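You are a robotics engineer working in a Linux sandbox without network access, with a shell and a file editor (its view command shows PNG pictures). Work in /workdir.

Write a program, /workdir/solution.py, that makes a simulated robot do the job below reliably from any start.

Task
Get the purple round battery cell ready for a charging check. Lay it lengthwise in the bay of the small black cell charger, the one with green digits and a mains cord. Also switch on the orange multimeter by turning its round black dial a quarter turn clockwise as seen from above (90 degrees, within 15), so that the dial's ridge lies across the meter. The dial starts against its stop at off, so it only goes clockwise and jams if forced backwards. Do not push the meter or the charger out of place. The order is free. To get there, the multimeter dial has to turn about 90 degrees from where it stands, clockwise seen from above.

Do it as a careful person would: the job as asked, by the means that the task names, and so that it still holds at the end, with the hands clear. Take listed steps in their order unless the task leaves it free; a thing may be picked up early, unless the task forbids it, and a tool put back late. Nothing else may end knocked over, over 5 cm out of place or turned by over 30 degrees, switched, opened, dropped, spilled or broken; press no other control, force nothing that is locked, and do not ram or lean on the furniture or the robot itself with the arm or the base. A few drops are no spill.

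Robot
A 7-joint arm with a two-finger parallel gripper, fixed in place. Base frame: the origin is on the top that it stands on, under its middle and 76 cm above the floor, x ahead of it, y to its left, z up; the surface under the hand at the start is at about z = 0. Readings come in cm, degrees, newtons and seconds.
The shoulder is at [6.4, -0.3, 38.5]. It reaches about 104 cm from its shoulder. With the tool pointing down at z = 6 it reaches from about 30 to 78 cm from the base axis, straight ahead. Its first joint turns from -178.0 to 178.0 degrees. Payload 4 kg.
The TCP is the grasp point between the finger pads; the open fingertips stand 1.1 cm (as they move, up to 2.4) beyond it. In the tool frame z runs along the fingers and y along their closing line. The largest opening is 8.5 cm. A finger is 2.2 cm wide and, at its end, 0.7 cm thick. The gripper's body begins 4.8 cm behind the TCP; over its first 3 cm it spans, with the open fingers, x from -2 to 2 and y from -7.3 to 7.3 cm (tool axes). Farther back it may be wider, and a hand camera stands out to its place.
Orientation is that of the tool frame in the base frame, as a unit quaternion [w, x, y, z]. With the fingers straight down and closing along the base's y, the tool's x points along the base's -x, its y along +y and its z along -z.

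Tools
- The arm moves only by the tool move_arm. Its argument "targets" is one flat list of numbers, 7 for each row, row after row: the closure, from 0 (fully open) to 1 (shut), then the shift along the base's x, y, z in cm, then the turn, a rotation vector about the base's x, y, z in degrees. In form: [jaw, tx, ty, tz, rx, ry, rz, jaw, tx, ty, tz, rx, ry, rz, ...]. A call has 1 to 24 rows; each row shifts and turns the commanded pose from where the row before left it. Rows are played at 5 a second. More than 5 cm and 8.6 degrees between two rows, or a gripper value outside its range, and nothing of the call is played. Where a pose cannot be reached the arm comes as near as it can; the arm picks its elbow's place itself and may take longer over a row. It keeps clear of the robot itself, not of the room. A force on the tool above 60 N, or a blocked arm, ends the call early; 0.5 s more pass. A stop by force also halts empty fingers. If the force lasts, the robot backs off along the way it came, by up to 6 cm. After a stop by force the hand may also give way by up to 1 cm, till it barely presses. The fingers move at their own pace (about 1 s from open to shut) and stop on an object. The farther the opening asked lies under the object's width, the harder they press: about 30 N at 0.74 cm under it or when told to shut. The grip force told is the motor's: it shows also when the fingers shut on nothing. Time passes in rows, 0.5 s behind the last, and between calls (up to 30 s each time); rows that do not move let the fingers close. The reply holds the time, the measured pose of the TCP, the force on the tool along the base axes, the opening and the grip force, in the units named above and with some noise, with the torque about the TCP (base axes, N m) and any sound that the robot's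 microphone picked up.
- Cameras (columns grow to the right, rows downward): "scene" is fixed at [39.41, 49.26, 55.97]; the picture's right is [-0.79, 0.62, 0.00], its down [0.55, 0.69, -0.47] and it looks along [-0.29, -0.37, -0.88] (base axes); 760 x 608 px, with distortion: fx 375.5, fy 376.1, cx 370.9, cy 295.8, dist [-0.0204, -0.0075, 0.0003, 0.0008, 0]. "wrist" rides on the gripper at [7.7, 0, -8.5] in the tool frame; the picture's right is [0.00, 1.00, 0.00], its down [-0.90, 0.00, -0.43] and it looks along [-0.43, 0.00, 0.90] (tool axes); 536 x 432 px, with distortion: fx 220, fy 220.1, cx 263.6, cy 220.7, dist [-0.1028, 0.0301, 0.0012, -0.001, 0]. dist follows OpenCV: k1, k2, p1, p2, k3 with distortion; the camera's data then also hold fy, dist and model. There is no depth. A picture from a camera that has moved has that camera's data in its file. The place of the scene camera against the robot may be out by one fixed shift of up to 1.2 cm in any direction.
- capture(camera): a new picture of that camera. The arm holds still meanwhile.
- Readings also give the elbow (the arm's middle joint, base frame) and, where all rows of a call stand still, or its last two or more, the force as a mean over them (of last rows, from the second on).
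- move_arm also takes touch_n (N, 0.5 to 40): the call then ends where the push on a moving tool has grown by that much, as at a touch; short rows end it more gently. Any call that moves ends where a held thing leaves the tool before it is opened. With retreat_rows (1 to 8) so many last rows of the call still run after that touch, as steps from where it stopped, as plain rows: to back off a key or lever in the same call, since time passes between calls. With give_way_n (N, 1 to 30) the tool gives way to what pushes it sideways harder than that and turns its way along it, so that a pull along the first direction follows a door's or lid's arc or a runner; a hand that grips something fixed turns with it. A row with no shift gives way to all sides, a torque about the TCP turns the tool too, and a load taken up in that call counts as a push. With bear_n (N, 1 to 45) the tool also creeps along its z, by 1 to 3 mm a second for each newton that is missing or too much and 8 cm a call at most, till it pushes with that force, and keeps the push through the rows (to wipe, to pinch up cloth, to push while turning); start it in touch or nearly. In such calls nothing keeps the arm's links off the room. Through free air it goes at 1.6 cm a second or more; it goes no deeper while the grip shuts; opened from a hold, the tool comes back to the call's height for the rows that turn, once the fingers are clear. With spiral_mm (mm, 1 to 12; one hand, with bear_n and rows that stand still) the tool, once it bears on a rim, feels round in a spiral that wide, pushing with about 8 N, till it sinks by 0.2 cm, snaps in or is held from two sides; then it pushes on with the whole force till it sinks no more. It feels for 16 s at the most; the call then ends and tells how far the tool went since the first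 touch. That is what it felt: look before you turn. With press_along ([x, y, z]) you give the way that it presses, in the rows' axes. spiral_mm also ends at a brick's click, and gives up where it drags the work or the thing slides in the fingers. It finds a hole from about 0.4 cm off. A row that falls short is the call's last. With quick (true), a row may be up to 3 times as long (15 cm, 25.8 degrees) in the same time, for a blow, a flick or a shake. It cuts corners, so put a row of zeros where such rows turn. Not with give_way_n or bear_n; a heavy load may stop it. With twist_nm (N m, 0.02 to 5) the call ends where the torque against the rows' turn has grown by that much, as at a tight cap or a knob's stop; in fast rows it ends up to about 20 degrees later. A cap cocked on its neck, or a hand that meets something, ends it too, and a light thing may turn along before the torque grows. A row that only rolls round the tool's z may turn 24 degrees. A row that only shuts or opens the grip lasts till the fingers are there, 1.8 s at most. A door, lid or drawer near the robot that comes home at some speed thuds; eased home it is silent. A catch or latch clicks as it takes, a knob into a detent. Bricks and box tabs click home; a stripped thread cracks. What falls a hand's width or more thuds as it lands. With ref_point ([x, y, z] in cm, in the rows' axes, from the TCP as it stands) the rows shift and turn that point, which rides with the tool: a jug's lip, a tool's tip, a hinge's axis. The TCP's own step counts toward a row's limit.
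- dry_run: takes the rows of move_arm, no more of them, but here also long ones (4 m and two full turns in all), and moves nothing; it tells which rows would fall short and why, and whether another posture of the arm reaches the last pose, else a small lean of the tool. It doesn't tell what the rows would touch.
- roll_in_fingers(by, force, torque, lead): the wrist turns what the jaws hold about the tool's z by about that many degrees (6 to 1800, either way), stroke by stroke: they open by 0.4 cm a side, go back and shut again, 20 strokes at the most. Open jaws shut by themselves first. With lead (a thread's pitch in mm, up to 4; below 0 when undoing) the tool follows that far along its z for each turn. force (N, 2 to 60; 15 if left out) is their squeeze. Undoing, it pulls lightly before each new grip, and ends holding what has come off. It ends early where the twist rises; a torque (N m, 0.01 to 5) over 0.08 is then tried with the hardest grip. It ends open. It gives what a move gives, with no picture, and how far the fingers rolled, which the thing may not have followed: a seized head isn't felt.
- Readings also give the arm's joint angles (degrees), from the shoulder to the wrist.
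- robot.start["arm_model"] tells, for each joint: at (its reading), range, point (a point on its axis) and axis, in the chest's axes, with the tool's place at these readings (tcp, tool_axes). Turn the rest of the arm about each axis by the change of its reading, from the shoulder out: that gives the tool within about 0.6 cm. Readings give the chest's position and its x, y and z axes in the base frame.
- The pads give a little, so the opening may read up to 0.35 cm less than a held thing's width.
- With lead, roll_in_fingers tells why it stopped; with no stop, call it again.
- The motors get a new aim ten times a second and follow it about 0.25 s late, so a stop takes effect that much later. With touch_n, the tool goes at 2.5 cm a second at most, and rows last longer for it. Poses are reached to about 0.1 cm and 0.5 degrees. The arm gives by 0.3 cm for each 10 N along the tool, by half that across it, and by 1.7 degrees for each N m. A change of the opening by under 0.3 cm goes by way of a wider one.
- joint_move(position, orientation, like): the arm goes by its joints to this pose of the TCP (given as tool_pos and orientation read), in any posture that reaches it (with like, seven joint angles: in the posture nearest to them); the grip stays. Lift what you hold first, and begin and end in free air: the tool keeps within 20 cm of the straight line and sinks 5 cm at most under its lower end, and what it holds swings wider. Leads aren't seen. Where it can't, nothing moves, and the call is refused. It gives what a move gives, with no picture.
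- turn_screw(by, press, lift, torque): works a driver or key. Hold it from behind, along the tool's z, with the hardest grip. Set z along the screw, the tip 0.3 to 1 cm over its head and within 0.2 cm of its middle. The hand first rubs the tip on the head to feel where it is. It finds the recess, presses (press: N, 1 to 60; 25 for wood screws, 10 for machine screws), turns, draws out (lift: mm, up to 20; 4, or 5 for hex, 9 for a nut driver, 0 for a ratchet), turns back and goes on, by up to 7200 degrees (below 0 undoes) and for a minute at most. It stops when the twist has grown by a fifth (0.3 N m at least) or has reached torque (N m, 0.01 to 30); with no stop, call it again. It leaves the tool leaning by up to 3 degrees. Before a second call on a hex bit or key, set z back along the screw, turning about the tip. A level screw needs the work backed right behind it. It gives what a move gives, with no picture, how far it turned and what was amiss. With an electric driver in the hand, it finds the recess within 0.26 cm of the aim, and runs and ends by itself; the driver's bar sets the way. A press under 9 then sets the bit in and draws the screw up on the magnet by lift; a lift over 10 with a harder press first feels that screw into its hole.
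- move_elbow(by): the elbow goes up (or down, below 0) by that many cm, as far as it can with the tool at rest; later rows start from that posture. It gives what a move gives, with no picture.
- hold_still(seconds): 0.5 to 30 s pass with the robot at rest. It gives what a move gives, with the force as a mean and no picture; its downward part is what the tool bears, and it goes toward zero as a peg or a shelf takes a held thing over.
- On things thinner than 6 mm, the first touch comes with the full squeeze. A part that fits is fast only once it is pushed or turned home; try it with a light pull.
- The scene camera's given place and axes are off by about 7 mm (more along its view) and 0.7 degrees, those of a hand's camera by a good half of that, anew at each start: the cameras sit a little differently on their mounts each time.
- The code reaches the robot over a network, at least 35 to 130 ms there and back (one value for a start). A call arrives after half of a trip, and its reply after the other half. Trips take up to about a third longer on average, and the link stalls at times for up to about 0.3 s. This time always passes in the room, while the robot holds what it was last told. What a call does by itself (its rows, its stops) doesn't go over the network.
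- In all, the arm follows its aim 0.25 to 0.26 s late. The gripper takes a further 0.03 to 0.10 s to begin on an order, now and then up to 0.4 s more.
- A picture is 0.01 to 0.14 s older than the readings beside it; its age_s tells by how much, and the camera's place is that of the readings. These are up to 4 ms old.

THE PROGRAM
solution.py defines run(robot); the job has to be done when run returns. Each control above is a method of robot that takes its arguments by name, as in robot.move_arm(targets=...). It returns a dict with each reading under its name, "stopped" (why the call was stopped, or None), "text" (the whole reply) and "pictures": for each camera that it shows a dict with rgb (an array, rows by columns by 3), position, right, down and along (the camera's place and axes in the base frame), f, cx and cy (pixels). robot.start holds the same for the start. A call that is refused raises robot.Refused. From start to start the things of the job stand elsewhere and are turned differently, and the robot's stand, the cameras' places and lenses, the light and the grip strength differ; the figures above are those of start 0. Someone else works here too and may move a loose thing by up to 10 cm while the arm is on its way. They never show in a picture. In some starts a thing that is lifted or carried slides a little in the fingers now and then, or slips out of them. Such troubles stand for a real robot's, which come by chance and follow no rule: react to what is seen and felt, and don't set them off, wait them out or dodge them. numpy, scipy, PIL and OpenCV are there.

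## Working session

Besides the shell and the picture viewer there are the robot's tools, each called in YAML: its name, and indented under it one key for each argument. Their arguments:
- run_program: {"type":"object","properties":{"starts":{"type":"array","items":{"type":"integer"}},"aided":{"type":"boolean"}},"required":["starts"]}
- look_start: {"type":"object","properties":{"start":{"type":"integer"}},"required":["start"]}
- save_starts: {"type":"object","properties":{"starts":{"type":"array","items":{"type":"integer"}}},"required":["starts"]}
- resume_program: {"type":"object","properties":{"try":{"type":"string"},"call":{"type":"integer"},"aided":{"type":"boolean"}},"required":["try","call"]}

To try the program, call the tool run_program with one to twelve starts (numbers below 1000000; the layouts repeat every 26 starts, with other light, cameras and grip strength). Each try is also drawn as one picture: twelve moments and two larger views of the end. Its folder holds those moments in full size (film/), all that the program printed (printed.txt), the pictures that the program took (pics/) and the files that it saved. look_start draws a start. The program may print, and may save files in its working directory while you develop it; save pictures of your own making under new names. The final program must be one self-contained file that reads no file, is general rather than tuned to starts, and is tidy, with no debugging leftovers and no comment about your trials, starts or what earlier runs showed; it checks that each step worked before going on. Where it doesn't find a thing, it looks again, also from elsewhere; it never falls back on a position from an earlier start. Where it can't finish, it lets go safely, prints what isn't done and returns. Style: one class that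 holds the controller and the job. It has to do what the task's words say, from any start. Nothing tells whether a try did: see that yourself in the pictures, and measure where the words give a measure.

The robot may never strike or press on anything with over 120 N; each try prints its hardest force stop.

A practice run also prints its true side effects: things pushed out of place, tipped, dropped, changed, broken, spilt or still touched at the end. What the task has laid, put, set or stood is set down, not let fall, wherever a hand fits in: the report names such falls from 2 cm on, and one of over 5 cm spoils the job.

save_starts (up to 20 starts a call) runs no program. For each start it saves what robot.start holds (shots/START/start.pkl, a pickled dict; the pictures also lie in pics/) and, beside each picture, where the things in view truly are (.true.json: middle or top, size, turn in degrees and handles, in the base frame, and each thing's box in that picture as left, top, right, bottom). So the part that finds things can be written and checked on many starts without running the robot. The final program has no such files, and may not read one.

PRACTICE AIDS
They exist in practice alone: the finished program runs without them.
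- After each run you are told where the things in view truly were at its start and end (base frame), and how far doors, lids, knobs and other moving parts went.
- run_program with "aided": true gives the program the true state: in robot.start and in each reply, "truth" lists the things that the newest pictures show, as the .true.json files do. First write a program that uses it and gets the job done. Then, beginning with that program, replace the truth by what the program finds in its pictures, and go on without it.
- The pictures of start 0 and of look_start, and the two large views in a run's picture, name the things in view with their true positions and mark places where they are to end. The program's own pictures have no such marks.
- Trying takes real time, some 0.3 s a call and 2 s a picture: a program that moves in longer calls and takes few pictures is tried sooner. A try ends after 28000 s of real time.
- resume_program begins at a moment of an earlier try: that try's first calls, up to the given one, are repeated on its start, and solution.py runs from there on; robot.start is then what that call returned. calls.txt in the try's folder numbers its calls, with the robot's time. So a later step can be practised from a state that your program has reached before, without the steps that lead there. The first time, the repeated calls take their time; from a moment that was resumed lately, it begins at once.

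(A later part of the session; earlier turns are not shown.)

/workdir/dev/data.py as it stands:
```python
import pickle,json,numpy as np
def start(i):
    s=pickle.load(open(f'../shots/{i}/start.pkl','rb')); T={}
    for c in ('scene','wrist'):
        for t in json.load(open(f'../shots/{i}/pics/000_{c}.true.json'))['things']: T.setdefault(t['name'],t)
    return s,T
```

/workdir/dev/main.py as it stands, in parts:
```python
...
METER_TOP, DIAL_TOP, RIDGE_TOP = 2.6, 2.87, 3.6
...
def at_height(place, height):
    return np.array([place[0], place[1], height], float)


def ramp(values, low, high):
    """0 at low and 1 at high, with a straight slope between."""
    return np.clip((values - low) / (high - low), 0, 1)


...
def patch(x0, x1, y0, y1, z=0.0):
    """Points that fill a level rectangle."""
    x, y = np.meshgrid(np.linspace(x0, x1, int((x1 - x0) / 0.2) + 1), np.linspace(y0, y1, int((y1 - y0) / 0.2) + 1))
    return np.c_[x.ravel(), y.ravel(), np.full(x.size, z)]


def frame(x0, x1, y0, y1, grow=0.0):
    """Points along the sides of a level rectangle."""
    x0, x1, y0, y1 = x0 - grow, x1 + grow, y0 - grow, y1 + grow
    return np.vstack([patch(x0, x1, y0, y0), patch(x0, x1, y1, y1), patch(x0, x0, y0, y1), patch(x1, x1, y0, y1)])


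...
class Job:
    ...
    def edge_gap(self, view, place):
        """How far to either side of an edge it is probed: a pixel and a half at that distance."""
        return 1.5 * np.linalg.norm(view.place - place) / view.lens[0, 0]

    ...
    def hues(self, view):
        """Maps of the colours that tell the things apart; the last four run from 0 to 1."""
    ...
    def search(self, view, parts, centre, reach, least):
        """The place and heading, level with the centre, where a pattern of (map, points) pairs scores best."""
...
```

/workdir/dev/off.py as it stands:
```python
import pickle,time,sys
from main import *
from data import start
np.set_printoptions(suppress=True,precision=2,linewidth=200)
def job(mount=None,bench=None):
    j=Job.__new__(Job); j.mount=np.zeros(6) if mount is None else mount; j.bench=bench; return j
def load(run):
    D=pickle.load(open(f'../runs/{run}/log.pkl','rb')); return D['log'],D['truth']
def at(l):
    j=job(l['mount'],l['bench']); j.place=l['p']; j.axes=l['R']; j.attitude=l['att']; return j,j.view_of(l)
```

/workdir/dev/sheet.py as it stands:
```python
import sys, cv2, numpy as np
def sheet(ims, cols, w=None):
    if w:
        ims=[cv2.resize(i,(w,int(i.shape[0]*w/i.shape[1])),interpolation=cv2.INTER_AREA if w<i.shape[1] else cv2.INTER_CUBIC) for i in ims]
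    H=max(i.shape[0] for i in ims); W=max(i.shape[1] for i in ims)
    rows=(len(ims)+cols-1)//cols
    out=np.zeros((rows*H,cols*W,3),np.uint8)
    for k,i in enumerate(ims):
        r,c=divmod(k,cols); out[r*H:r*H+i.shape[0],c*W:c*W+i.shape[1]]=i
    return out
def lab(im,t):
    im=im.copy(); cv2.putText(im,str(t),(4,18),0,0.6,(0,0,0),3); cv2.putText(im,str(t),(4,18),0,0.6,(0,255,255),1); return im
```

```bash
cd /workdir; ls runs | tail -30; cat runs/013_start5/log.txt | cut -c1-220
```

```text
003_start1
004_start1
005_start3
006_start3
007_start0
008_start0
009_start0
010_start12
010_start16
010_start28
010_start4
010_start5
010_start8
011_start0
011_start3
012_start1
012_start2
012_start4
012_start6
012_start7
012_start8
013_start0
013_start10
013_start11
013_start12
013_start13
013_start3
013_start5
013_start9
#1 move_ n=2  t 1.1 [21.83, 49.68, 34.11] j7 108.0 F [-0.9, -0.1, -0.5] w 8.55 0.1  
#2 move_ n=23  t 6.3 [45.05, 15.07, 33.82] j7 -2.4 F [0.6, 0.6, -0.5] w 8.55 0.1  
#3 joint n=0  t 9.2 [45.05, 14.96, 34.03] j7 -20.7 F [0.0, -0.1, 0.3] w 8.55 0.0  
#4 move_ n=2  t 10.2 [45.04, 14.97, 34.0] j7 -20.6 F [1.0, -0.3, -0.5] w 8.55 0.1  
#5 capture pic0 [42.6, 18.0, 0.9] -4.0 0 tool [-2.3, -3.11, 33.1]
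    spot_meter {place=[53.25, 11.0, 2.6] heading=180 score=0.51} 
    spot_cell {place=[42.75, 18.0, 0.88] heading=0 score=1.00} 
    spot_charger {place=[30.5, 46.75, 2.6] heading=84 score=0.72} 
#6 move_ n=2  t 16.7 [45.04, 14.97, 34.0] j7 -20.6 F [0.6, 0.4, 0.1] w 8.55 0.1  
#7 move_ n=8  t 19.1 [26.86, 37.92, 33.81] j7 -64.7 F [-0.4, 0.5, -0.2] w 8.55 0.0  
#8 capture pic1 [42.6, 18.0, 0.9] -4.0 0 tool [15.54, 19.99, 32.96]
    spot_charger {place=[30.0, 47.25, 2.6] heading=90 score=0.91} 
#9 move_ n=12  t 25.0 [49.52, 19.19, 33.95] j7 -107.0 F [-0.2, -0.3, -0.6] w 8.55 0.1  
#10 move_ n=5  t 26.5 [49.19, 18.82, 14.16] j7 -101.5 F [-0.1, -0.3, 0.4] w 8.55 0.0  
#11 capture pic2 [42.6, 18.0, 0.9] -4.0 0 tool [0.78, 6.61, 13.25]
#12 move_ n=23  t 31.7 [49.23, 8.93, 14.09] j7 44.1 F [1.1, -0.4, -0.4] w 8.55 0.2  
#13 capture pic3 [42.6, 18.0, 0.9] -4.0 0 tool [9.07, -6.58, 13.22]
#14 move_ n=12  t 34.8 [46.15, 11.07, 13.95] j7 -28.5 F [0.6, -0.1, -0.6] w 8.55 0.1  
#15 move_ n=2  t 35.7 [46.23, 10.92, 9.06] j7 -29.2 F [0.2, 0.2, 0.1] w 8.55 0.2  
#16 capture pic4 [42.6, 18.0, 0.9] -4.0 0 tool [-3.59, -7.09, 8.17]
    calibrate True [-0.27, 0.2, -0.17, -0.29, 0.16, 0.02]
    spot_charger {place=[29.75, 47.5, 2.6] heading=90 score=0.93} 
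    fit_charger {place=[29.48, 47.55, 2.6] heading=90.63 contrast=[0.61, 0.5]} 
#17 move_ n=2  t 39.4 [46.24, 10.92, 9.1] j7 -29.2 F [-0.7, 0.3, -1.0] w 8.55 0.0  
#18 capture pic5 [42.6, 18.0, 0.9] -4.0 0 tool [-3.61, -7.09, 8.2]
    spot_meter {place=[52.75, 11.25, 2.6] heading=180 score=0.60} 
    fit_meter {place=[52.88, 11.07, 2.6] heading=180.17 contrast=[0.8, 0.96] pointer=180.00} 
#19 move_ n=2  t 41.9 [46.24, 10.92, 9.09] j7 -29.2 F [0.0, 0.6, 0.5] w 1.98 0.1  
#20 move_ n=2  t 42.9 [53.05, 11.0, 9.17] j7 -25.1 F [0.6, 0.2, 0.3] w 1.98 0.2  
#21 move_ n=1  t 43.6 [52.95, 11.16, 6.57] j7 -26.4 F [-0.1, 0.4, 0.9] w 1.98 0.0  
#22 move_ n=1  t 44.4 [52.82, 11.1, 6.58] j7 -28.3 F [0.6, 0.6, -0.3] w 1.98 0.1  
#23 move_ n=21 {'touch_n': 3} t 48.0 [52.61, 11.04, 5.31] j7 -28.6 F [-0.6, 0.2, -0.5] w 1.98 0.0 STOP stopped in row 15: the force on the tool changed by as much as was ask 
#24 move_ n=2  t 49.5 [52.62, 10.99, 5.34] j7 -28.4 F [0.1, -0.1, 0.5] w 0.59 35.4  
#25 move_ n=6 {'bear_n': 12} t 51.3 [52.63, 10.99, 5.34] j7 -28.4 F [-4.3, -1.0, 11.2] w 0.59 35.2  
#26 move_ n=17 {'bear_n': 12} t 55.2 [52.88, 11.2, 5.3] j7 -87.1 F [0.5, 1.4, 11.6] w 0.59 35.2  heard: click, click, click, click
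#27 move_ n=2  t 56.8 [52.85, 11.17, 5.32] j7 -87.1 F [0.7, 0.1, 1.5] w 1.67 0.1  
#28 move_ n=3  t 58.0 [52.61, 11.03, 8.26] j7 -87.5 F [-0.3, -0.4, -0.8] w 1.67 0.0  
#29 move_ n=2  t 59.7 [52.57, 11.07, 8.21] j7 -87.7 F [-0.7, -0.2, -0.2] w 8.5 0.1  
#30 move_ n=1  t 60.5 [52.62, 11.03, 9.04] j7 -87.9 F [0.3, -0.8, -0.3] w 8.5 0.1  
#31 move_ n=12  t 63.4 [45.88, 11.11, 8.95] j7 -28.8 F [-1.0, 0.4, -0.7] w 8.5 0.1  
#32 capture pic6 [42.6, 18.0, 0.9] -4.0 0 tool [-3.28, -6.9, 8.04]
    spot_meter {place=[50.88, 11.07, 2.6] heading=0 score=0.40} 
    fit_meter None 
#33 move_ n=2  t 65.2 [45.83, 11.01, 16.04] j7 -27.9 F [-0.4, 0.1, 0.2] w 8.5 0.1  
#34 move_ n=1  t 65.9 [43.86, 11.08, 15.88] j7 -29.0 F [0.6, -0.2, 0.4] w 8.5 0.0  
#35 capture pic7 [42.6, 18.0, 0.9] -4.0 0 tool [-1.3, -6.92, 14.98]
    spot_meter {place=[50.88, 10.82, 2.6] heading=0 score=0.41} 
    fit_meter None 
#36 move_ n=6  t 68.3 [46.0, 15.86, 15.9] j7 -65.3 F [-0.1, -0.5, 0.0] w 8.5 0.2  
#37 move_ n=2  t 69.3 [45.87, 15.6, 9.16] j7 -64.9 F [0.5, -0.1, -0.1] w 8.5 0.1  
#38 capture pic8 [42.6, 18.0, 0.9] -4.0 0 tool [-3.99, 0.62, 8.27]
    spot_meter {place=[50.88, 11.07, 2.6] heading=0 score=0.38} 
    fit_meter None 
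#39 move_ n=1  t 70.7 [45.91, 15.67, 12.01] j7 -65.0 F [1.0, 0.4, 0.3] w 8.5 0.0  
#40 move_ n=12  t 73.7 [45.83, 6.08, 11.96] j7 6.2 F [-0.5, -0.2, 0.7] w 8.5 0.0  
#41 capture pic9 [42.6, 18.0, 0.9] -4.0 0 tool [6.16, -10.78, 10.99]
    spot_meter {place=[50.88, 11.07, 2.6] heading=0 score=0.40} 
    fit_meter None 
#42 move_ n=6  t 76.2 [43.97, 11.01, 12.0] j7 -30.5 F [0.8, 1.0, 0.0] w 8.5 0.1  
#43 move_ n=1  t 76.9 [43.86, 10.99, 8.91] j7 -31.3 F [0.3, -0.3, 0.7] w 8.5 0.0  
#44 capture pic10 [42.6, 18.0, 0.9] -4.0 0 tool [-1.24, -6.99, 8.03]
    spot_meter {place=[50.88, 11.07, 2.6] heading=0 score=0.38} 
    fit_meter None 
#45 move_ n=2  t 79.0 [43.85, 10.98, 8.9] j7 -31.3 F [-0.7, -0.4, 0.7] w 3.36 0.0  
#46 move_ n=2  t 79.9 [45.61, 18.01, 8.89] j7 -38.2 F [0.3, 0.0, -0.1] w 3.36 0.0  
#47 move_ n=1  t 80.7 [45.77, 18.06, 7.94] j7 -38.1 F [0.0, 0.4, 0.7] w 3.36 0.1  
#48 capture pic11 [42.6, 18.0, 0.9] -4.0 0 tool [-3.14, 0.07, 7.05]
    spot_cell {place=[42.25, 18.0, 0.88] heading=0 score=0.99} 
    fit_cell {place=[42.53, 18.06, 0.88] axis=[1.0, -0.06, -0.0] heading=-3.69 values=[42.53, 18.06, -3.69] contrast=[0.35, 0.27]} 
    plus_sign 0.56 
    hover_over_cell -183.69 
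#49 move_ n=2  t 82.4 [45.77, 18.05, 7.96] j7 -38.1 F [0.1, -0.1, -0.4] w 2.86 0.0  
#50 move_ n=1  t 83.2 [42.54, 18.09, 6.08] j7 -42.9 F [-0.1, 0.8, -0.9] w 2.86 0.0  
#51 move_ n=1  t 84.0 [42.5, 18.18, 6.33] j7 -43.4 F [-0.9, 0.4, 0.0] w 2.86 0.0  
#52 move_ n=1  t 84.7 [42.57, 17.96, 6.23] j7 -43.2 F [0.0, 0.0, 0.4] w 2.86 0.0  
#53 move_ n=15 {'touch_n': 4} t 88.3 [42.66, 17.96, 2.77] j7 -43.5 F [0.4, 0.4, -0.1] w 2.86 0.0  
#54 capture pic12 [42.6, 18.0, 0.9] -4.0 0 tool [-0.07, -0.03, 1.87]
    spot_cell {place=[42.28, 18.31, 0.88] heading=0 score=0.90} 
    fit_cell {place=[42.5, 18.07, 0.88] axis=[1.0, -0.06, -0.0] heading=-3.61 values=[42.5, 18.07, -3.61] contrast=[0.26, 0.28]} 
#55 move_ n=1  t 89.4 [42.47, 18.1, 2.63] j7 -43.1 F [-0.9, -0.3, -0.3] w 2.86 0.0  
#56 move_ n=2  t 90.7 [42.46, 18.15, 2.64] j7 -43.4 F [-0.1, -0.4, 0.5] w 1.77 36.3   cell [0.15, 0.03, 1.74]
    pick_cell None 
#57 move_ n=4  t 92.1 [42.44, 18.1, 8.16] j7 -42.1 F [0.9, 0.3, -0.5] w 1.77 35.5   cell [0.17, -0.02, 1.76]
#58 move_ n=11  t 94.8 [36.23, 31.11, 8.11] j7 -112.2 F [0.8, -0.5, -0.4] w 1.77 35.9   cell [0.21, 0.04, 1.81]
#59 move_ n=7  t 96.8 [30.34, 41.92, 9.34] j7 -132.8 F [1.0, -0.8, -0.5] w 1.77 35.8   cell [0.12, -0.04, 1.78]
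#60 move_ n=3  t 98.0 [28.86, 46.18, 8.84] j7 -136.6 F [0.3, 0.4, 0.0] w 1.77 35.9   cell [0.19, -0.04, 1.77]
#61 move_ n=4  t 99.3 [28.85, 53.15, 7.14] j7 -141.9 F [0.3, -0.1, -0.2] w 1.71 35.4   cell [0.16, -0.03, 1.77]
    carry_to_bay True 
#62 capture pic13 [29.2, 53.0, 5.4] -89.0 10 tool [0.16, -0.03, 1.77]
    spot_cell {place=[29.16, 53.41, 5.42] heading=90 score=0.96} 
    fit_cell {place=[29.19, 53.07, 5.48] axis=[0.01, -1.0, 0.04] heading=-89.29 values=[0.08, -0.04, 1.7, -0.11, -2.15] contrast=[0.2, 0.38]} 
    fit_charger {place=[29.49, 47.59, 2.6] heading=89.69 contrast=[0.78, 0.44]} 
#63 move_ n=2  t 100.8 [29.2, 53.21, 5.83] j7 -143.2 F [0.3, -1.0, -0.8] w 1.71 36.0   cell [0.2, 0.01, 1.76]
#64 move_ n=1  t 101.6 [29.12, 53.4, 5.82] j7 -143.1 F [0.4, 0.1, -1.0] w 1.71 35.6   cell [0.2, 0.02, 1.74]
#65 capture pic14 [29.4, 53.2, 4.1] -91.0 10 tool [0.2, 0.02, 1.74]
    spot_cell {place=[29.43, 53.65, 4.1] heading=90 score=0.95} 
    fit_cell {place=[29.44, 53.28, 4.13] axis=[-0.01, -1.0, 0.02] heading=-90.67 values=[0.13, -0.02, 1.72, -0.07, -1.51] contrast=[0.19, 0.36]} 
    fit_charger {place=[29.48, 47.57, 2.6] heading=90.08 contrast=[0.77, 0.41]} 
#66 move_ n=23 {'touch_n': 8} t 106.5 [29.17, 53.4, 4.5] j7 -142.9 F [-0.4, -0.4, 1.0] w 1.71 35.2 STOP stopped in row 18: the force on the tool changed by as much as was ask  cell [0.2, -0.01, 1.83]
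    lower_into_bay True 
#67 move_ n=2  t 107.6 [29.19, 53.39, 4.54] j7 -142.9 F [0.5, 0.0, 0.3] w 2.39 0.0  
#68 move_ n=3  t 108.9 [28.59, 53.42, 7.44] j7 -143.6 F [-0.8, 0.2, -0.2] w 2.44 0.0  
#69 move_ n=2  t 110.1 [28.6, 53.41, 7.44] j7 -143.6 F [-0.7, 0.5, 0.2] w 3.44 0.1  
#70 move_ n=1  t 110.8 [28.72, 53.26, 7.34] j7 -142.5 F [0.0, -0.2, 0.1] w 3.44 0.1  
#71 capture pic15 [29.3, 53.2, 2.8] -90.0 10 tool [0.07, 0.18, 4.57]
    fit_charger {place=[29.41, 47.58, 2.6] heading=89.98 contrast=[0.78, 0.45]} 
    fit_cell {place=[29.31, 53.34, 2.89] axis=[0.01, 1.0, -0.06] heading=89.37 values=[0.11, 0.11, 0.99, -0.61, -3.26] contrast=[0.29, 0.34]} 
    cell_in_bay True 
#72 move_ n=2  t 113.0 [28.71, 53.25, 7.34] j7 -142.5 F [-0.2, 0.4, 0.2] w 0.02 26.6  
#73 move_ n=1  t 113.8 [29.04, 53.12, 7.11] j7 -142.0 F [0.0, -0.4, 0.1] w 0.02 27.0  
#74 move_ n=1  t 114.5 [29.01, 53.25, 7.12] j7 -142.9 F [-0.1, -0.4, 0.9] w 0.02 26.8  
#75 move_ n=21 {'touch_n': 10} t 118.9 [29.05, 53.25, 5.2] j7 -142.6 F [-0.7, 0.4, 0.9] w 0.02 25.9 STOP stopped in row 19: the force on the tool changed by as much as was ask 
#76 move_ n=2  t 120.0 [28.52, 53.23, 7.64] j7 -143.2 F [-0.2, -0.6, -0.3] w 0.02 26.6  
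    press_cell 0.06 
#77 move_ n=2  t 121.6 [28.54, 53.21, 7.62] j7 -143.7 F [0.8, 0.0, 0.4] w 3.39 0.1  
#78 move_ n=1  t 122.3 [28.69, 53.3, 7.37] j7 -142.8 F [-0.8, -0.1, 0.0] w 3.39 0.1  
#79 capture pic16 [29.4, 53.3, 1.9] -90.0 11 tool [0.01, 0.26, 5.51]
    fit_charger {place=[29.44, 47.61, 2.6] heading=90.07 contrast=[0.78, 0.47]} 
    fit_cell {place=[29.36, 53.34, 2.24] axis=[0.01, 0.99, -0.11] heading=89.47 values=[0.08, 0.07, 0.34, -0.6, -6.18] contrast=[0.31, 0.33]} 
    cell_in_bay True 
    seat_cell True 
#80 move_ n=4  t 124.1 [28.74, 46.06, 10.68] j7 -137.2 F [0.6, -0.3, -0.5] w 3.39 0.2  
#81 move_ n=2  t 125.1 [30.35, 42.13, 11.23] j7 -131.9 F [1.0, -0.2, -0.1] w 3.39 0.1  
#82 move_ n=5  t 126.7 [36.18, 31.14, 10.34] j7 -116.2 F [0.3, -1.0, -0.3] w 3.39 0.0  
```

```bash
cd /workdir/dev; cat showlog.py; python showlog.py ../runs/013_start5 "[5,6]" 2 700
```

```text
import sys,pickle
from sheet import *
L=pickle.load(open(sys.argv[1]+'/log.pkl','rb'))['log']
idx=eval(sys.argv[2]) if len(sys.argv)>2 else range(len(L))
cols=int(sys.argv[3]) if len(sys.argv)>3 else 3
w=int(sys.argv[4]) if len(sys.argv)>4 else 536
cv2.imwrite('s1.png',sheet([lab(L[i]['rgb'][:,:,::-1].copy(),f"{i} {L[i]['tag']}") for i in idx],cols,w=w))
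print([(i,l['tag']) for i,l in enumerate(L)])
[(0, 5), (1, 8), (2, 11), (3, 13), (4, 16), (5, 18), (6, 32), (7, 35), (8, 38), (9, 41), (10, 44), (11, 48), (12, 54), (13, 62), (14, 65), (15, 71), (16, 79)]
```

View /workdir/dev/s1.png

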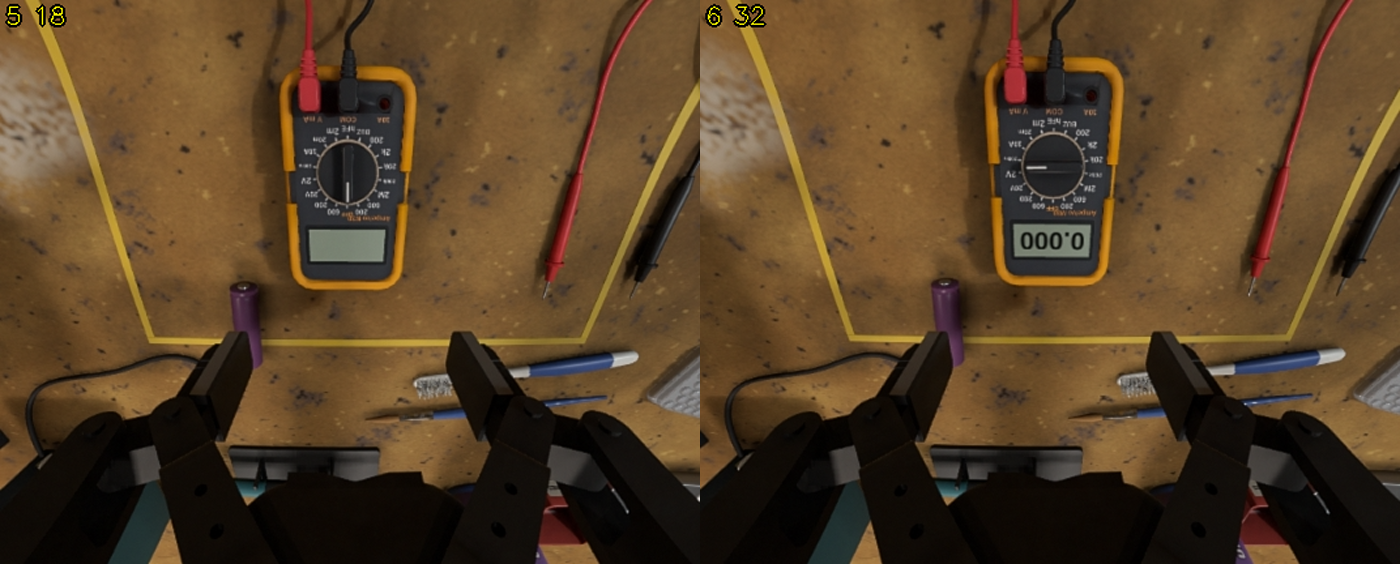

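```bash
cd /workdir/dev; cat > t5.py <<'EOF'
from off import *
import glob,os
def spot(j,view,near,reach,scaled,head=None):
    hue=j.hues(view)
    size=round(11/j.edge_gap(view,at_height(near,METER_TOP))) if scaled else 41
    contrast=hue.light-cv2.blur(hue.light,(size,size))
    parts=[(hue.orange,frame(-4.4,6.2,-2.9,2.9)),
           (hue.grey*ramp(contrast,0.5,0.0),patch(-2.0,2.0,-2.0,2.0)),
           (hue.grey*ramp(contrast,-0.2,0.2),patch(3.2,4.4,-1.6,1.6))]
    a=j.search(view,parts,at_height((52.9,11),METER_TOP),0.9,0.0)
    b=j.search(view,parts,at_height((50.9,11),METER_TOP),0.9,0.0)
    return f'{a.score:.2f}/{a.heading} {b.score:.2f}/{b.heading}'
for d in sorted(glob.glob('../runs/01[23]_*')):
    L,T=load(os.path.basename(d))
    for i in (0,5,6):
        j,v=at(L[i]); j.bench=L[-1]['bench']
        print(os.path.basename(d),i,'old',spot(j,v,(52.9,11),2,False),'new',spot(j,v,(52.9,11),2,True))
EOF
python t5.py
```

```text
012_start1 0 old 0.50/180 0.32/0 new 0.50/180 0.32/0
012_start1 5 old 0.57/180 0.34/0 new 0.57/180 0.32/0
012_start1 6 old 0.39/180 0.39/0 new 0.41/180 0.37/0
012_start2 0 old 0.00/228 0.01/240 new 0.00/228 0.01/240
012_start2 5 old 0.00/228 0.01/258 new 0.00/228 0.01/258
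012_start2 6 old 0.00/228 0.00/258 new 0.00/228 0.01/258
012_start4 0 old 0.01/228 0.02/252 new 0.01/228 0.02/252
012_start4 5 old 0.02/180 0.02/264 new 0.02/180 0.03/264
012_start4 6 old 0.02/180 0.02/264 new 0.02/180 0.02/264
012_start6 0 old 0.55/180 0.32/0 new 0.54/180 0.32/0
012_start6 5 old 0.55/180 0.36/0 new 0.58/180 0.32/0
012_start6 6 old 0.42/180 0.40/0 new 0.48/180 0.38/0
012_start7 0 old 0.01/138 0.01/120 new 0.01/138 0.01/120
012_start7 5 old 0.00/66 0.01/102 new 0.00/132 0.01/102
012_start7 6 old 0.00/72 0.01/114 new 0.00/132 0.01/114
012_start8 0 old 0.00/300 0.00/252 new 0.00/300 0.00/252
012_start8 5 old 0.01/228 0.01/258 new 0.01/228 0.01/258
012_start8 6 old 0.01/228 0.01/258 new 0.01/228 0.01/258
013_start0 0 old 0.00/72 0.01/120 new 0.00/72 0.01/120
013_start0 5 old 0.01/132 0.01/102 new 0.01/132 0.01/102
013_start0 6 old 0.01/132 0.01/108 new 0.01/132 0.02/108
013_start10 0 old 0.01/222 0.02/240 new 0.01/222 0.02/240
013_start10 5 old 0.00/228 0.01/258 new 0.01/228 0.01/258
013_start10 6 old 0.01/228 0.01/258 new 0.01/228 0.01/246
013_start11 0 old 0.53/180 0.31/0 new 0.53/180 0.31/0
013_start11 5 old 0.58/180 0.37/0 new 0.62/180 0.32/0
013_start11 6 old 0.41/180 0.40/0 new 0.42/180 0.37/0
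013_start12 0 old 0.00/90 0.01/84 new 0.00/90 0.01/84
013_start12 5 old 0.00/90 0.01/90 new 0.00/90 0.00/90
013_start12 6 old 0.00/90 0.01/90 new 0.00/90 0.00/90
013_start13 0 old 0.50/180 0.29/0 new 0.50/180 0.29/0
013_start13 5 old 0.56/180 0.34/0 new 0.57/180 0.29/0
013_start13 6 old 0.41/180 0.36/0 new 0.42/180 0.34/0
013_start3 0 old 0.52/180 0.29/0 new 0.52/180 0.29/0
013_start3 5 old 0.59/180 0.33/0 new 0.58/180 0.32/0
013_start3 6 old 0.41/180 0.33/0 new 0.40/180 0.37/0
013_start5 0 old 0.52/180 0.31/0 new 0.51/180 0.31/0
013_start5 5 old 0.58/180 0.34/0 new 0.60/180 0.31/0
013_start5 6 old 0.38/180 0.40/0 new 0.39/180 0.39/0
013_start9 0 old 0.51/180 0.31/0 new 0.51/180 0.31/0
013_start9 5 old 0.56/180 0.35/0 new 0.57/180 0.31/0
013_start9 6 old 0.43/180 0.40/0 new 0.49/180 0.36/0
```

```bash
cd /workdir; grep -n "" runs/013_start13/log.txt | sed -n '55,175p' | grep -v "spot_c\|fit_charger" | cut -d: -f2- | sed 's/ j7 [-0-9.]*//; s/move_ //; s/, /,/g' | cut -c1-200
```

```text
#40 n=1  t 75.8 [49.02,20.93,6.53] F [0.6,-0.9,0.2] w 2.9 0.0  
#41 n=1  t 76.7 [48.96,20.61,6.0] F [-0.1,-0.1,0.4] w 2.9 0.1  
#42 n=1  t 77.5 [48.9,20.67,6.37] F [-0.6,0.2,0.0] w 2.9 0.0  
#43 n=15 {'touch_n': 4} t 81.8 [49.0,20.63,2.64] F [0.6,-0.1,-0.8] w 2.9 0.0  
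#44 capture pic8 [48.9,20.7,0.9] 83.0 0 tool [0.05,-0.1,1.74]
    fit_cell {place=[48.95,20.67,0.88] axis=[0.13,0.99,0.0] heading=82.37 values=[48.95,20.67,82.37] contrast=[0.31,0.38]} 
#45 n=1  t 82.9 [48.98,20.65,2.63] F [0.5,0.4,0.0] w 2.9 0.0  
#46 n=2  t 84.2 [48.98,20.68,2.64] F [-0.3,0.2,0.3] w 1.69 23.6   cell [0.04,0.01,1.74]
    pick_cell None 
#47 n=4  t 85.6 [48.85,20.68,8.03] F [0.0,0.7,0.1] w 0.88 1.5  
    carry_to_bay False 
#48 n=2  t 87.2 [48.88,20.67,7.96] F [0.1,-0.6,-0.1] w 3.37 0.0  
#49 capture pic9 [47.9,21.2,0.9] 36.0 45 tool [0.46,-1.06,7.05]
    find_cell {place=[47.85,21.18,0.88] heading=30 score=0.98} 
#50 n=2  t 88.6 [48.88,20.67,7.96] F [0.5,0.1,0.0] w 3.37 0.0  
#51 n=7  t 90.6 [50.55,22.53,8.04] F [-0.5,1.0,1.0] w 3.37 0.1  
#52 capture pic10 [47.9,21.2,0.9] 36.0 45 tool [-2.99,-0.13,7.13]
    fit_cell {place=[47.96,21.23,0.88] axis=[0.81,0.58,0.0] heading=35.79 values=[47.96,21.23,35.79] contrast=[0.34,0.3]} 
    plus_sign 0.61 
    hover_over_cell -144.21 
#53 n=2  t 92.3 [50.55,22.51,8.05] F [-0.3,-0.2,-0.8] w 2.87 0.1  
#54 n=1  t 93.4 [47.99,21.4,6.11] F [-0.3,1.0,0.3] w 2.87 0.0  
#55 n=1  t 94.2 [47.86,21.23,6.34] F [0.4,0.1,0.2] w 2.87 0.0  
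#56 n=1  t 95.1 [47.99,21.23,6.22] F [0.2,-0.9,-0.3] w 2.87 0.0  
#57 n=14 {'touch_n': 4} t 98.5 [47.87,21.2,2.76] F [-0.2,0.9,-0.7] w 2.87 0.0  
#58 capture pic11 [47.9,21.2,0.9] 36.0 45 tool [0.03,0.03,1.86]
    fit_cell {place=[47.93,21.24,0.88] axis=[0.81,0.59,0.0] heading=36.16 values=[47.93,21.24,36.16] contrast=[0.26,0.33]} 
#59 n=1  t 99.7 [47.97,21.22,2.66] F [-0.1,0.3,0.3] w 2.87 0.1  
#60 n=2  t 101.0 [47.98,21.23,2.66] F [0.4,-0.4,-0.1] w 1.73 23.9   cell [-0.09,-0.02,1.76]
    pick_cell None 
#61 n=4  t 102.4 [47.89,21.2,7.9] F [-0.9,0.1,-0.6] w 1.73 23.4   cell [0.0,0.0,1.8]
#62 n=16  t 106.2 [36.33,31.15,8.5] F [-0.1,-0.6,-0.7] w 1.73 24.1   cell [-0.05,0.03,1.7]
#63 n=7  t 108.3 [30.44,42.18,9.34] F [0.0,-0.3,0.9] w 0.0 18.9  
    carry_to_bay False 
#64 n=2  t 109.7 [30.53,42.14,9.34] F [0.9,1.2,0.9] w 3.41 0.1  
#65 n=2  t 110.7 [30.56,42.16,9.31] F [0.4,0.2,0.7] w 3.41 0.1  
#66 capture pic12 [38.1,40.7,0.9] -91.0 0 tool [1.45,-7.53,8.42]
    find_cell {place=[38.44,41.18,0.88] heading=90 score=0.99} 
#67 n=2  t 112.2 [30.56,42.17,9.32] F [1.0,0.0,0.0] w 3.41 0.0  
#68 n=3  t 113.3 [38.36,38.33,9.17] F [-0.4,0.0,0.4] w 3.41 0.1  
#69 n=1  t 114.1 [38.43,38.12,7.97] F [-0.1,0.1,0.8] w 3.41 0.0  
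#70 capture pic13 [38.1,40.7,0.9] -91.0 0 tool [-2.56,0.33,7.08]
    fit_cell {place=[38.14,40.82,0.88] axis=[0.02,1.0,0.0] heading=88.87 values=[38.14,40.82,88.87] contrast=[0.35,0.34]} 
    plus_sign 0.62 
    hover_over_cell -271.13 
#71 n=2  t 115.9 [38.46,38.13,8.02] F [0.0,0.6,-0.5] w 2.9 0.1  
#72 n=1  t 116.7 [38.38,40.79,6.17] F [0.6,0.6,0.8] w 2.9 0.1  
#73 n=1  t 117.5 [38.18,40.79,6.33] F [0.6,0.0,0.4] w 2.9 0.0  
#74 n=15 {'touch_n': 4} t 121.0 [37.91,40.64,2.81] F [-0.1,0.2,-0.1] w 2.9 0.1  
#75 capture pic14 [38.1,40.7,0.9] -91.0 0 tool [-0.07,-0.19,1.91]
    fit_cell {place=[38.07,40.81,0.88] axis=[0.02,1.0,0.0] heading=89.01 values=[38.07,40.81,89.01] contrast=[0.26,0.36]} 
#76 n=1  t 122.2 [38.15,40.76,2.57] F [0.4,0.3,-0.3] w 2.9 0.1  
#77 n=2  t 123.6 [38.16,40.75,2.59] F [-0.3,0.3,-0.3] w 1.75 23.8   cell [0.06,-0.04,1.69]
    pick_cell None 
#78 n=4  t 125.0 [38.12,40.88,7.94] F [0.2,-0.3,-0.8] w 1.75 23.8   cell [0.09,0.02,1.74]
#79 n=4  t 126.5 [36.19,31.13,8.52] F [0.5,0.6,-0.8] w 1.75 23.9   cell [0.02,-0.01,1.72]
#80 n=7  t 128.5 [30.73,41.97,8.99] F [0.8,0.2,-1.0] w 1.75 23.9   cell [0.08,0.03,1.71]
#81 n=3  t 129.6 [29.03,46.16,8.69] F [-0.2,0.4,-0.4] w 1.75 24.0   cell [0.07,0.03,1.71]
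#82 n=4  t 131.0 [28.7,53.32,7.28] F [-0.5,0.0,-0.5] w 1.75 24.4   cell [0.11,-0.01,1.71]
    carry_to_bay True 
#83 capture pic15 [29.0,53.2,5.6] -90.0 10 tool [0.11,-0.01,1.71]
    fit_cell {place=[29.05,53.26,5.7] axis=[-0.01,-1.0,0.03] heading=-90.43 values=[0.05,-0.07,1.61,0.28,-1.13] contrast=[0.21,0.4]} 
#84 n=2  t 132.7 [29.14,53.24,5.67] F [0.6,-0.2,-1.4] w 1.75 24.2   cell [0.05,0.02,1.69]
#85 capture pic16 [29.4,53.2,4.0] -90.0 9 tool [0.05,0.02,1.69]
    fit_cell {place=[29.45,53.18,4.19] axis=[-0.0,-1.0,0.03] heading=-90.27 values=[0.06,-0.06,1.51,-0.04,-1.98] contrast=[0.19,0.38]} 
#86 n=23 {'touch_n': 8} t 137.4 [29.35,53.38,4.47] F [-0.7,0.9,0.0] w 1.75 23.8 STOP stopped in row 18: the force on the tool changed by as much as was ask  cell [0.09,0.03,1.69]
    lower_into_bay True 
#87 n=2  t 138.6 [29.3,53.3,4.53] F [0.7,-0.1,3.0] w 2.39 0.0  
#88 n=3  t 139.7 [28.82,53.25,7.42] F [0.8,-0.7,-1.3] w 2.43 0.0  
#89 n=2  t 140.9 [28.82,53.25,7.4] F [-0.8,-0.4,0.4] w 3.44 0.1  
#90 n=1  t 141.7 [28.91,53.32,7.26] F [0.3,-0.4,0.5] w 3.44 0.1  
#91 capture pic17 [29.3,53.2,2.8] -91.0 8 tool [0.11,0.41,4.46]
    fit_cell {place=[29.3,53.23,3.09] axis=[0.03,1.0,-0.09] heading=88.25 values=[0.04,-0.15,1.19,-0.88,-4.95] contrast=[0.32,0.39]} 
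    cell_in_bay True 
#92 n=2  t 143.8 [28.9,53.31,7.25] F [-0.2,-0.6,-0.2] w 0.02 18.0  
#93 n=1  t 144.5 [28.7,53.26,7.22] F [1.0,-0.1,-0.1] w 0.02 17.1  
#94 n=21 {'touch_n': 10} t 149.2 [28.74,53.21,5.11] F [-0.3,-1.5,1.1] w 0.02 15.3 STOP stopped in row 20: the force on the tool changed by as much as was ask 
#95 n=2  t 150.2 [28.41,53.26,7.58] F [-0.6,0.1,-0.3] w 0.02 17.9  
    press_cell -0.03 
#96 n=2  t 151.7 [28.39,53.3,7.59] F [0.1,0.5,0.0] w 3.38 0.0  
#97 n=1  t 152.5 [28.34,53.19,7.22] F [-0.3,0.7,0.4] w 3.38 0.0  
#98 capture pic18 [29.4,53.3,1.9] -91.0 7 tool [-0.16,-0.1,5.42]
    fit_cell {place=[29.44,53.46,2.1] axis=[0.04,0.99,-0.1] heading=87.43 values=[0.23,-0.16,0.2,-1.06,-5.85] contrast=[0.29,0.33]} 
    cell_in_bay True 
    seat_cell True 
#99 n=4  t 154.4 [28.47,46.21,10.75] F [0.8,-0.4,-0.1] w 3.38 0.0  
#100 n=2  t 155.4 [29.84,42.09,11.28] F [0.4,-0.8,0.1] w 3.38 0.0  
#101 n=5  t 156.9 [35.12,30.64,10.49] F [0.3,-1.0,0.5] w 3.38 0.0  
```

```bash
cd /workdir; ls runs/013_start13; cat runs/013_start13/printed.txt; head -c 600 runs/013_start13/calls.txt; grep -n "" runs/013_start10/log.txt | sed -n '60,135p' | grep -v "spot_c\|fit_charger" | cut -d: -f2- | sed 's/ j7 [-0-9.]*//; s/move_ //; s/, /,/g' | cut -c1-180
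```

```text
calls.txt
film
film.png
log.pkl
log.txt
pics
printed.txt
solution.py
Done: the meter is on and the cell lies in the charger.
1 5.2 s move_arm
2 6.0 s move_arm
3 8.3 s joint_move
4 9.2 s move_arm
5 9.3 s capture
6 17.1 s move_arm
7 20.0 s move_arm
8 20.1 s capture
9 26.2 s move_arm
10 28.0 s move_arm
11 28.0 s capture
12 33.2 s move_arm
13 34.1 s move_arm
14 34.1 s capture
15 37.9 s move_arm
16 38.9 s move_arm
17 38.9 s capture
18 42.4 s move_arm
19 42.4 s capture
20 44.8 s move_arm
21 45.8 s move_arm
22 46.6 s move_arm
23 47.4 s move_arm
24 48.3 s move_arm
25 51.8 s move_arm
26 53.0 s move_arm
27 54.7 s move_arm
28 58.9 s move_arm
29 60.5 s move_arm
30 61.7 s move_arm
31 63.5 s move_arm
32 64.2 s move_arm
33 67.2 s #42 n=14 {'touch_n': 4} t 82.3 [40.6,7.44,2.74] F [-0.7,-1.0,-0.1] w 2.88 0.1  
#43 capture pic9 [43.3,0.0,0.9] -116.0 0 tool [4.88,-6.22,1.86]
#44 n=2  t 83.5 [40.63,7.46,8.28] F [-0.6,0.0,0.8] w 2.88 0.0  
#45 n=2  t 84.6 [40.65,7.47,8.15] F [-0.9,0.9,-0.1] w 3.35 0.0  
#46 n=1  t 85.4 [39.0,4.86,8.32] F [-1.0,0.2,-0.4] w 3.35 0.1  
#47 n=1  t 86.2 [39.12,4.77,7.99] F [-0.4,0.9,-0.2] w 3.35 0.0  
#48 capture pic10 [43.3,0.0,0.9] -116.0 0 tool [1.75,-6.1,7.08]
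    fit_cell {place=[43.29,-0.06,0.88] axis=[0.43,0.9,0.0] heading=64.23 values=[43.29,-0.06,64.23] contrast=[0.33,0.33]} 
#49 n=2  t 87.6 [39.09,4.77,7.99] F [0.0,0.3,0.3] w 3.35 0.0  
#50 n=3  t 88.8 [42.02,-2.81,7.67] F [0.1,-0.4,-0.1] w 3.35 0.0  
#51 n=1  t 89.5 [41.95,-2.67,8.11] F [0.8,0.7,-0.3] w 3.35 0.0  
#52 capture pic11 [43.3,0.0,0.9] -116.0 0 tool [-2.97,-0.03,7.22]
    fit_cell {place=[43.32,-0.01,0.88] axis=[0.43,0.9,0.0] heading=64.66 values=[43.32,-0.01,64.66] contrast=[0.42,0.39]} 
    plus_sign 0.57 
    hover_over_cell -295.34 
#53 n=2  t 91.4 [41.93,-2.66,8.09] F [0.0,-0.3,-0.6] w 2.9 0.1  
#54 n=1  t 92.2 [43.3,0.09,6.03] F [-0.3,0.6,0.6] w 2.9 0.1  
#55 n=1  t 92.9 [43.35,-0.1,6.32] F [0.4,0.3,0.2] w 2.9 0.2  
#56 n=1  t 93.7 [43.38,-0.07,6.28] F [-0.1,0.2,0.0] w 2.9 0.1  
#57 n=15 {'touch_n': 4} t 97.2 [43.3,-0.07,2.66] F [0.0,0.6,-0.7] w 2.9 0.2  
#58 capture pic12 [43.3,0.0,0.9] -116.0 0 tool [-0.06,0.02,1.76]
    fit_cell {place=[43.32,-0.04,0.88] axis=[0.43,0.9,0.0] heading=64.57 values=[43.32,-0.04,64.57] contrast=[0.24,0.28]} 
#59 n=1  t 98.4 [43.3,-0.07,2.68] F [-0.1,-0.5,0.6] w 2.9 0.0  
#60 n=2  t 99.8 [43.3,-0.07,2.68] F [0.4,0.9,0.0] w 1.72 30.6   cell [-0.06,0.02,1.78]
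    pick_cell None 
#61 n=4  t 101.1 [43.37,-0.06,8.01] F [0.4,0.1,-0.3] w 1.72 30.5   cell [-0.06,-0.01,1.81]
#62 n=10  t 103.7 [35.77,26.19,8.21] F [-0.2,0.6,-1.3] w 1.72 30.9   cell [-0.02,-0.02,2.51]
#63 n=7  t 105.7 [30.59,36.85,9.43] F [-0.2,-0.1,-0.5] w 1.72 30.8   cell [-0.06,0.03,2.46]
#64 n=3  t 107.0 [28.79,40.89,8.81] F [0.0,0.5,-0.7] w 1.72 31.4   cell [-0.11,0.03,2.54]
#65 n=4  t 108.3 [28.62,48.15,7.21] F [0.0,-0.9,-0.6] w 1.72 30.7   cell [-0.06,-0.04,2.55]
    carry_to_bay True 
#66 capture pic13 [29.1,48.2,4.7] -90.0 10 tool [-0.06,-0.04,2.55]
    fit_cell {place=[29.01,48.1,4.93] axis=[-0.02,-1.0,0.05] heading=-90.94 values=[0.05,0.01,2.31,0.23,-2.64] contrast=[0.17,0.33]} 
#67 n=1  t 109.8 [29.11,48.04,6.33] F [0.9,0.4,-0.8] w 1.72 30.6   cell [-0.06,0.03,2.46]
#68 n=1  t 110.5 [29.01,48.18,6.45] F [-0.9,0.6,0.3] w 1.72 30.8   cell [-0.02,-0.06,2.5]
#69 capture pic14 [29.5,48.2,4.0] -90.0 10 tool [-0.02,-0.06,2.5]
    fit_cell {place=[29.43,48.14,4.15] axis=[-0.0,-1.0,0.04] heading=-90.14 values=[0.04,-0.02,2.34,-0.03,-2.4] contrast=[0.17,0.32]} 
#70 n=23 {'touch_n': 8} t 114.0 [29.01,48.27,5.75] F [-0.9,0.3,2.1] w 1.72 31.3 STOP stopped in row 11: the force on the tool changed by as much as was ask  cell [-0.02,0.04,2.48]
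#71 n=2  t 115.0 [29.0,48.26,7.24] F [0.0,0.2,-0.4] w 1.72 30.9   cell [-0.04,0.03,2.47]
#72 capture pic15 [29.4,48.3,4.7] -90.0 10 tool [-0.04,0.04,2.57]
    fit_cell {place=[29.4,48.26,4.87] axis=[-0.0,-1.0,0.04] heading=-90.16 values=[0.01,0.01,2.4,0.05,-2.04] contrast=[0.17,0.32]} 
#73 n=1  t 116.5 [28.96,47.99,6.5] F [-0.4,0.0,0.6] w 0.0 25.0  
#74 n=1  t 117.2 [28.99,47.98,6.51] F [0.3,0.0,0.8] w 0.0 25.2 STOP stopped in row 1: the held thing left the tool; the commanded pose is  
#75 capture pic16 [29.4,48.3,2.7] -92.0 93 tool [-0.32,0.28,3.82]
    lower_into_bay False 
#76 n=2  t 118.8 [28.98,47.98,6.49] F [-0.5,0.6,-0.2] w 3.37 0.0  
#77 n=1  t 119.6 [28.93,47.9,7.94] F [0.4,0.3,-0.4] w 3.37 0.0  
#78 n=2  t 120.6 [28.68,48.16,8.12] F [-4.5,0.7,1.6] w 3.37 0.0  
#79 n=1  t 121.4 [28.72,48.14,8.07] F [-9.1,2.8,2.3] w 3.37 0.4  
#80 capture pic17 [29.4,48.3,2.7] -92.0 93 tool [-0.18,-0.63,5.38]
    find_cell {place=[29.62,49.4,0.88] heading=90 score=0.99} 
#81 n=2  t 122.8 [28.74,48.09,8.05] F [-9.1,2.4,3.4] w 3.37 0.5  
#82 n=1  t 123.6 [28.67,47.12,8.1] F [-18.1,10.9,0.1] w 3.37 0.0  
#83 n=1  t 124.4 [28.79,46.86,8.1] F [-28.9,17.6,0.1] w 3.31 0.0  
#84 capture pic18 [29.4,48.3,2.7] -92.0 93 tool [-1.45,-0.52,5.41]
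    fit_cell {place=[29.4,49.23,0.88] axis=[0.03,1.0,0.0] heading=88.55 values=[29.4,49.23,88.55] contrast=[0.22,0.37]} 
    plus_sign 0.52 
    hover_over_cell -271.45 
#85 n=2  t 126.0 [28.87,46.86,8.21] F [-29.7,15.4,3.2] w 2.81 0.1  
#86 n=1  t 126.9 [29.01,47.28,8.0] F [-1.4,-0.4,-0.1] w 2.93 0.1 STOP stopped in row 1: the force on the tool passed its limit at 60 N (the  
#87 n=22 {'touch_n': 4} t 130.9 [28.87,47.33,4.19] F [-1.9,0.4,0.9] w 2.93 1.5 STOP stopped in row 17: the force on the tool changed by as much as was ask 
#88 capture pic19 [29.5,48.3,2.6] -92.0 92 tool [-0.97,-0.55,1.62]
    fit_cell {place=[29.65,49.59,0.88] axis=[0.02,1.0,0.0] heading=88.68 values=[29.65,49.59,88.68] contrast=[0.16,0.41]} 
```

run_program:
  starts: [13]
  aided: true

```text
start 13: the program ran to its end; ended at 120 s after 70 calls; force stops 0; side effects: none; picture: runs/014_start13/film.png
truly, at the start (base frame, cm): round cell middle [48.9, 20.7, 0.9], turned 83.0 degrees; cell charger bay top [29.5, 53.1, 1.0], turned 90.0 degrees; multimeter dial middle [52.9, 11.0, 2.9], turned to -0.0 degrees (shut 0.0, open 180.0); top left small parts cabinet drawer middle [39.4, 55.7, 21.5], slid to 0.0 (shut 0.0, open 12.5); second left small parts cabinet drawer middle [39.4, 55.7, 15.2], slid to 0.0 (shut 0.0, open 12.5); top second small parts cabinet drawer middle [46.3, 55.7, 21.5], slid to 0.0 (shut 0.0, open 12.5); soldering station middle [21.0, 37.0, 4.0], turned 90.0 degrees; soldering heat dial middle [27.7, 38.5, 2.4], turned to -100.0 degrees (shut -100.0, open 100.0); second second small parts cabinet drawer middle [46.3, 55.7, 15.2], slid to 0.0 (shut 0.0, open 12.5); third left small parts cabinet drawer middle [39.4, 55.7, 8.9], slid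 to 0.0 (shut 0.0, open 12.5); soldering iron cord middle [33.5, 30.5, 0.5]; top third small parts cabinet drawer middle [53.3, 55.7, 21.5], slid to 0.0 (shut 0.0, open 12.5); soldering iron middle [25.0, 16.4, 2.5], turned -90.0 degrees; cell charger middle [29.5, 51.5, 1.3], turned 0.0 degrees; third second small parts cabinet drawer middle [46.3, 55.7, 8.9], slid to 0.0 (shut 0.0, open 12.5); second third small parts cabinet drawer middle [53.3, 55.7, 15.2], slid to 0.0 (shut 0.0, open 12.5)
truly, at the end (base frame, cm): round cell middle [29.5, 53.3, 1.9], turned -90.0 degrees; cell charger bay top [29.5, 53.2, 1.0], turned 90.0 degrees; multimeter dial middle [52.9, 11.0, 2.9], turned to 89.5 degrees (shut 0.0, open 180.0); soldering iron cord middle [33.5, 30.5, 0.5]; soldering station switch middle [28.0, 33.6, 1.5], turned to -22.0 degrees (shut -22.0, open 22.0); soldering heat dial middle [27.7, 38.5, 2.4], turned to -100.0 degrees (shut -100.0, open 100.0); soldering station middle [21.0, 37.0, 4.0], turned 90.0 degrees; soldering iron middle [25.0, 16.4, 2.5], turned -90.0 degrees; soldering iron stand middle [25.0, 15.0, 1.9], turned -90.0 degrees; cell charger middle [29.5, 51.6, 1.3], turned 0.0 degrees; second left small parts cabinet drawer middle [39.4, 55.7, 15.2], slid to 0.0 (shut 0.0, open 12.5); bottom left small parts cabinet drawer middle [39.4, 55.7, 2.6], slid to 0.0 (shut 0.0, open 12.5); third second small parts cabinet drawer middle [46.3, 55.7, 8.9], slid to 0.0 (shut 0.0, open 12.5); multimeter middle [52.0, 11.0, 1.3], turned 90.0 degrees; spare phone battery middle [46.3, 55.9, 7.7], turned 180.0 degrees; second second small parts cabinet drawer middle [46.3, 55.7, 15.2], slid to 0.0 (shut 0.0, open 12.5)
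truly, parts that move: multimeter dial turns from 0 (shut) to 180 (open) degrees: -0 at the start, -0.4 to 89.5 on the way, 89.5 at the end; top left small parts cabinet drawer slides from 0 (shut) to 125 (open) mm: 0 at the start, 0 to 0 on the way, 0 at the end; second left small parts cabinet drawer slides from 0 (shut) to 125 (open) mm: 0 at the start, 0 to 0 on the way, 0 at the end; top second small parts cabinet drawer slides from 0 (shut) to 125 (open) mm: 0 at the start, 0 to 0 on the way, 0 at the end; soldering heat dial turns from -100 (shut) to 100 (open) degrees: -100 at the start, -100 to -100 on the way, -100 at the end; second second small parts cabinet drawer slides from 0 (shut) to 125 (open) mm: 0 at the start, 0 to 0 on the way, 0 at the end; third left small parts cabinet drawer slides from 0 (shut) to 125 (open) mm: 0 at the start, 0 to 0 on the way, 0 at the end; top third small parts cabinet drawer slides from 0 (shut) to 125 (open) mm: 0 at the start, 0 to 0 on the way, 0 at the end
Done: the meter is on and the cell lies in the charger.
```

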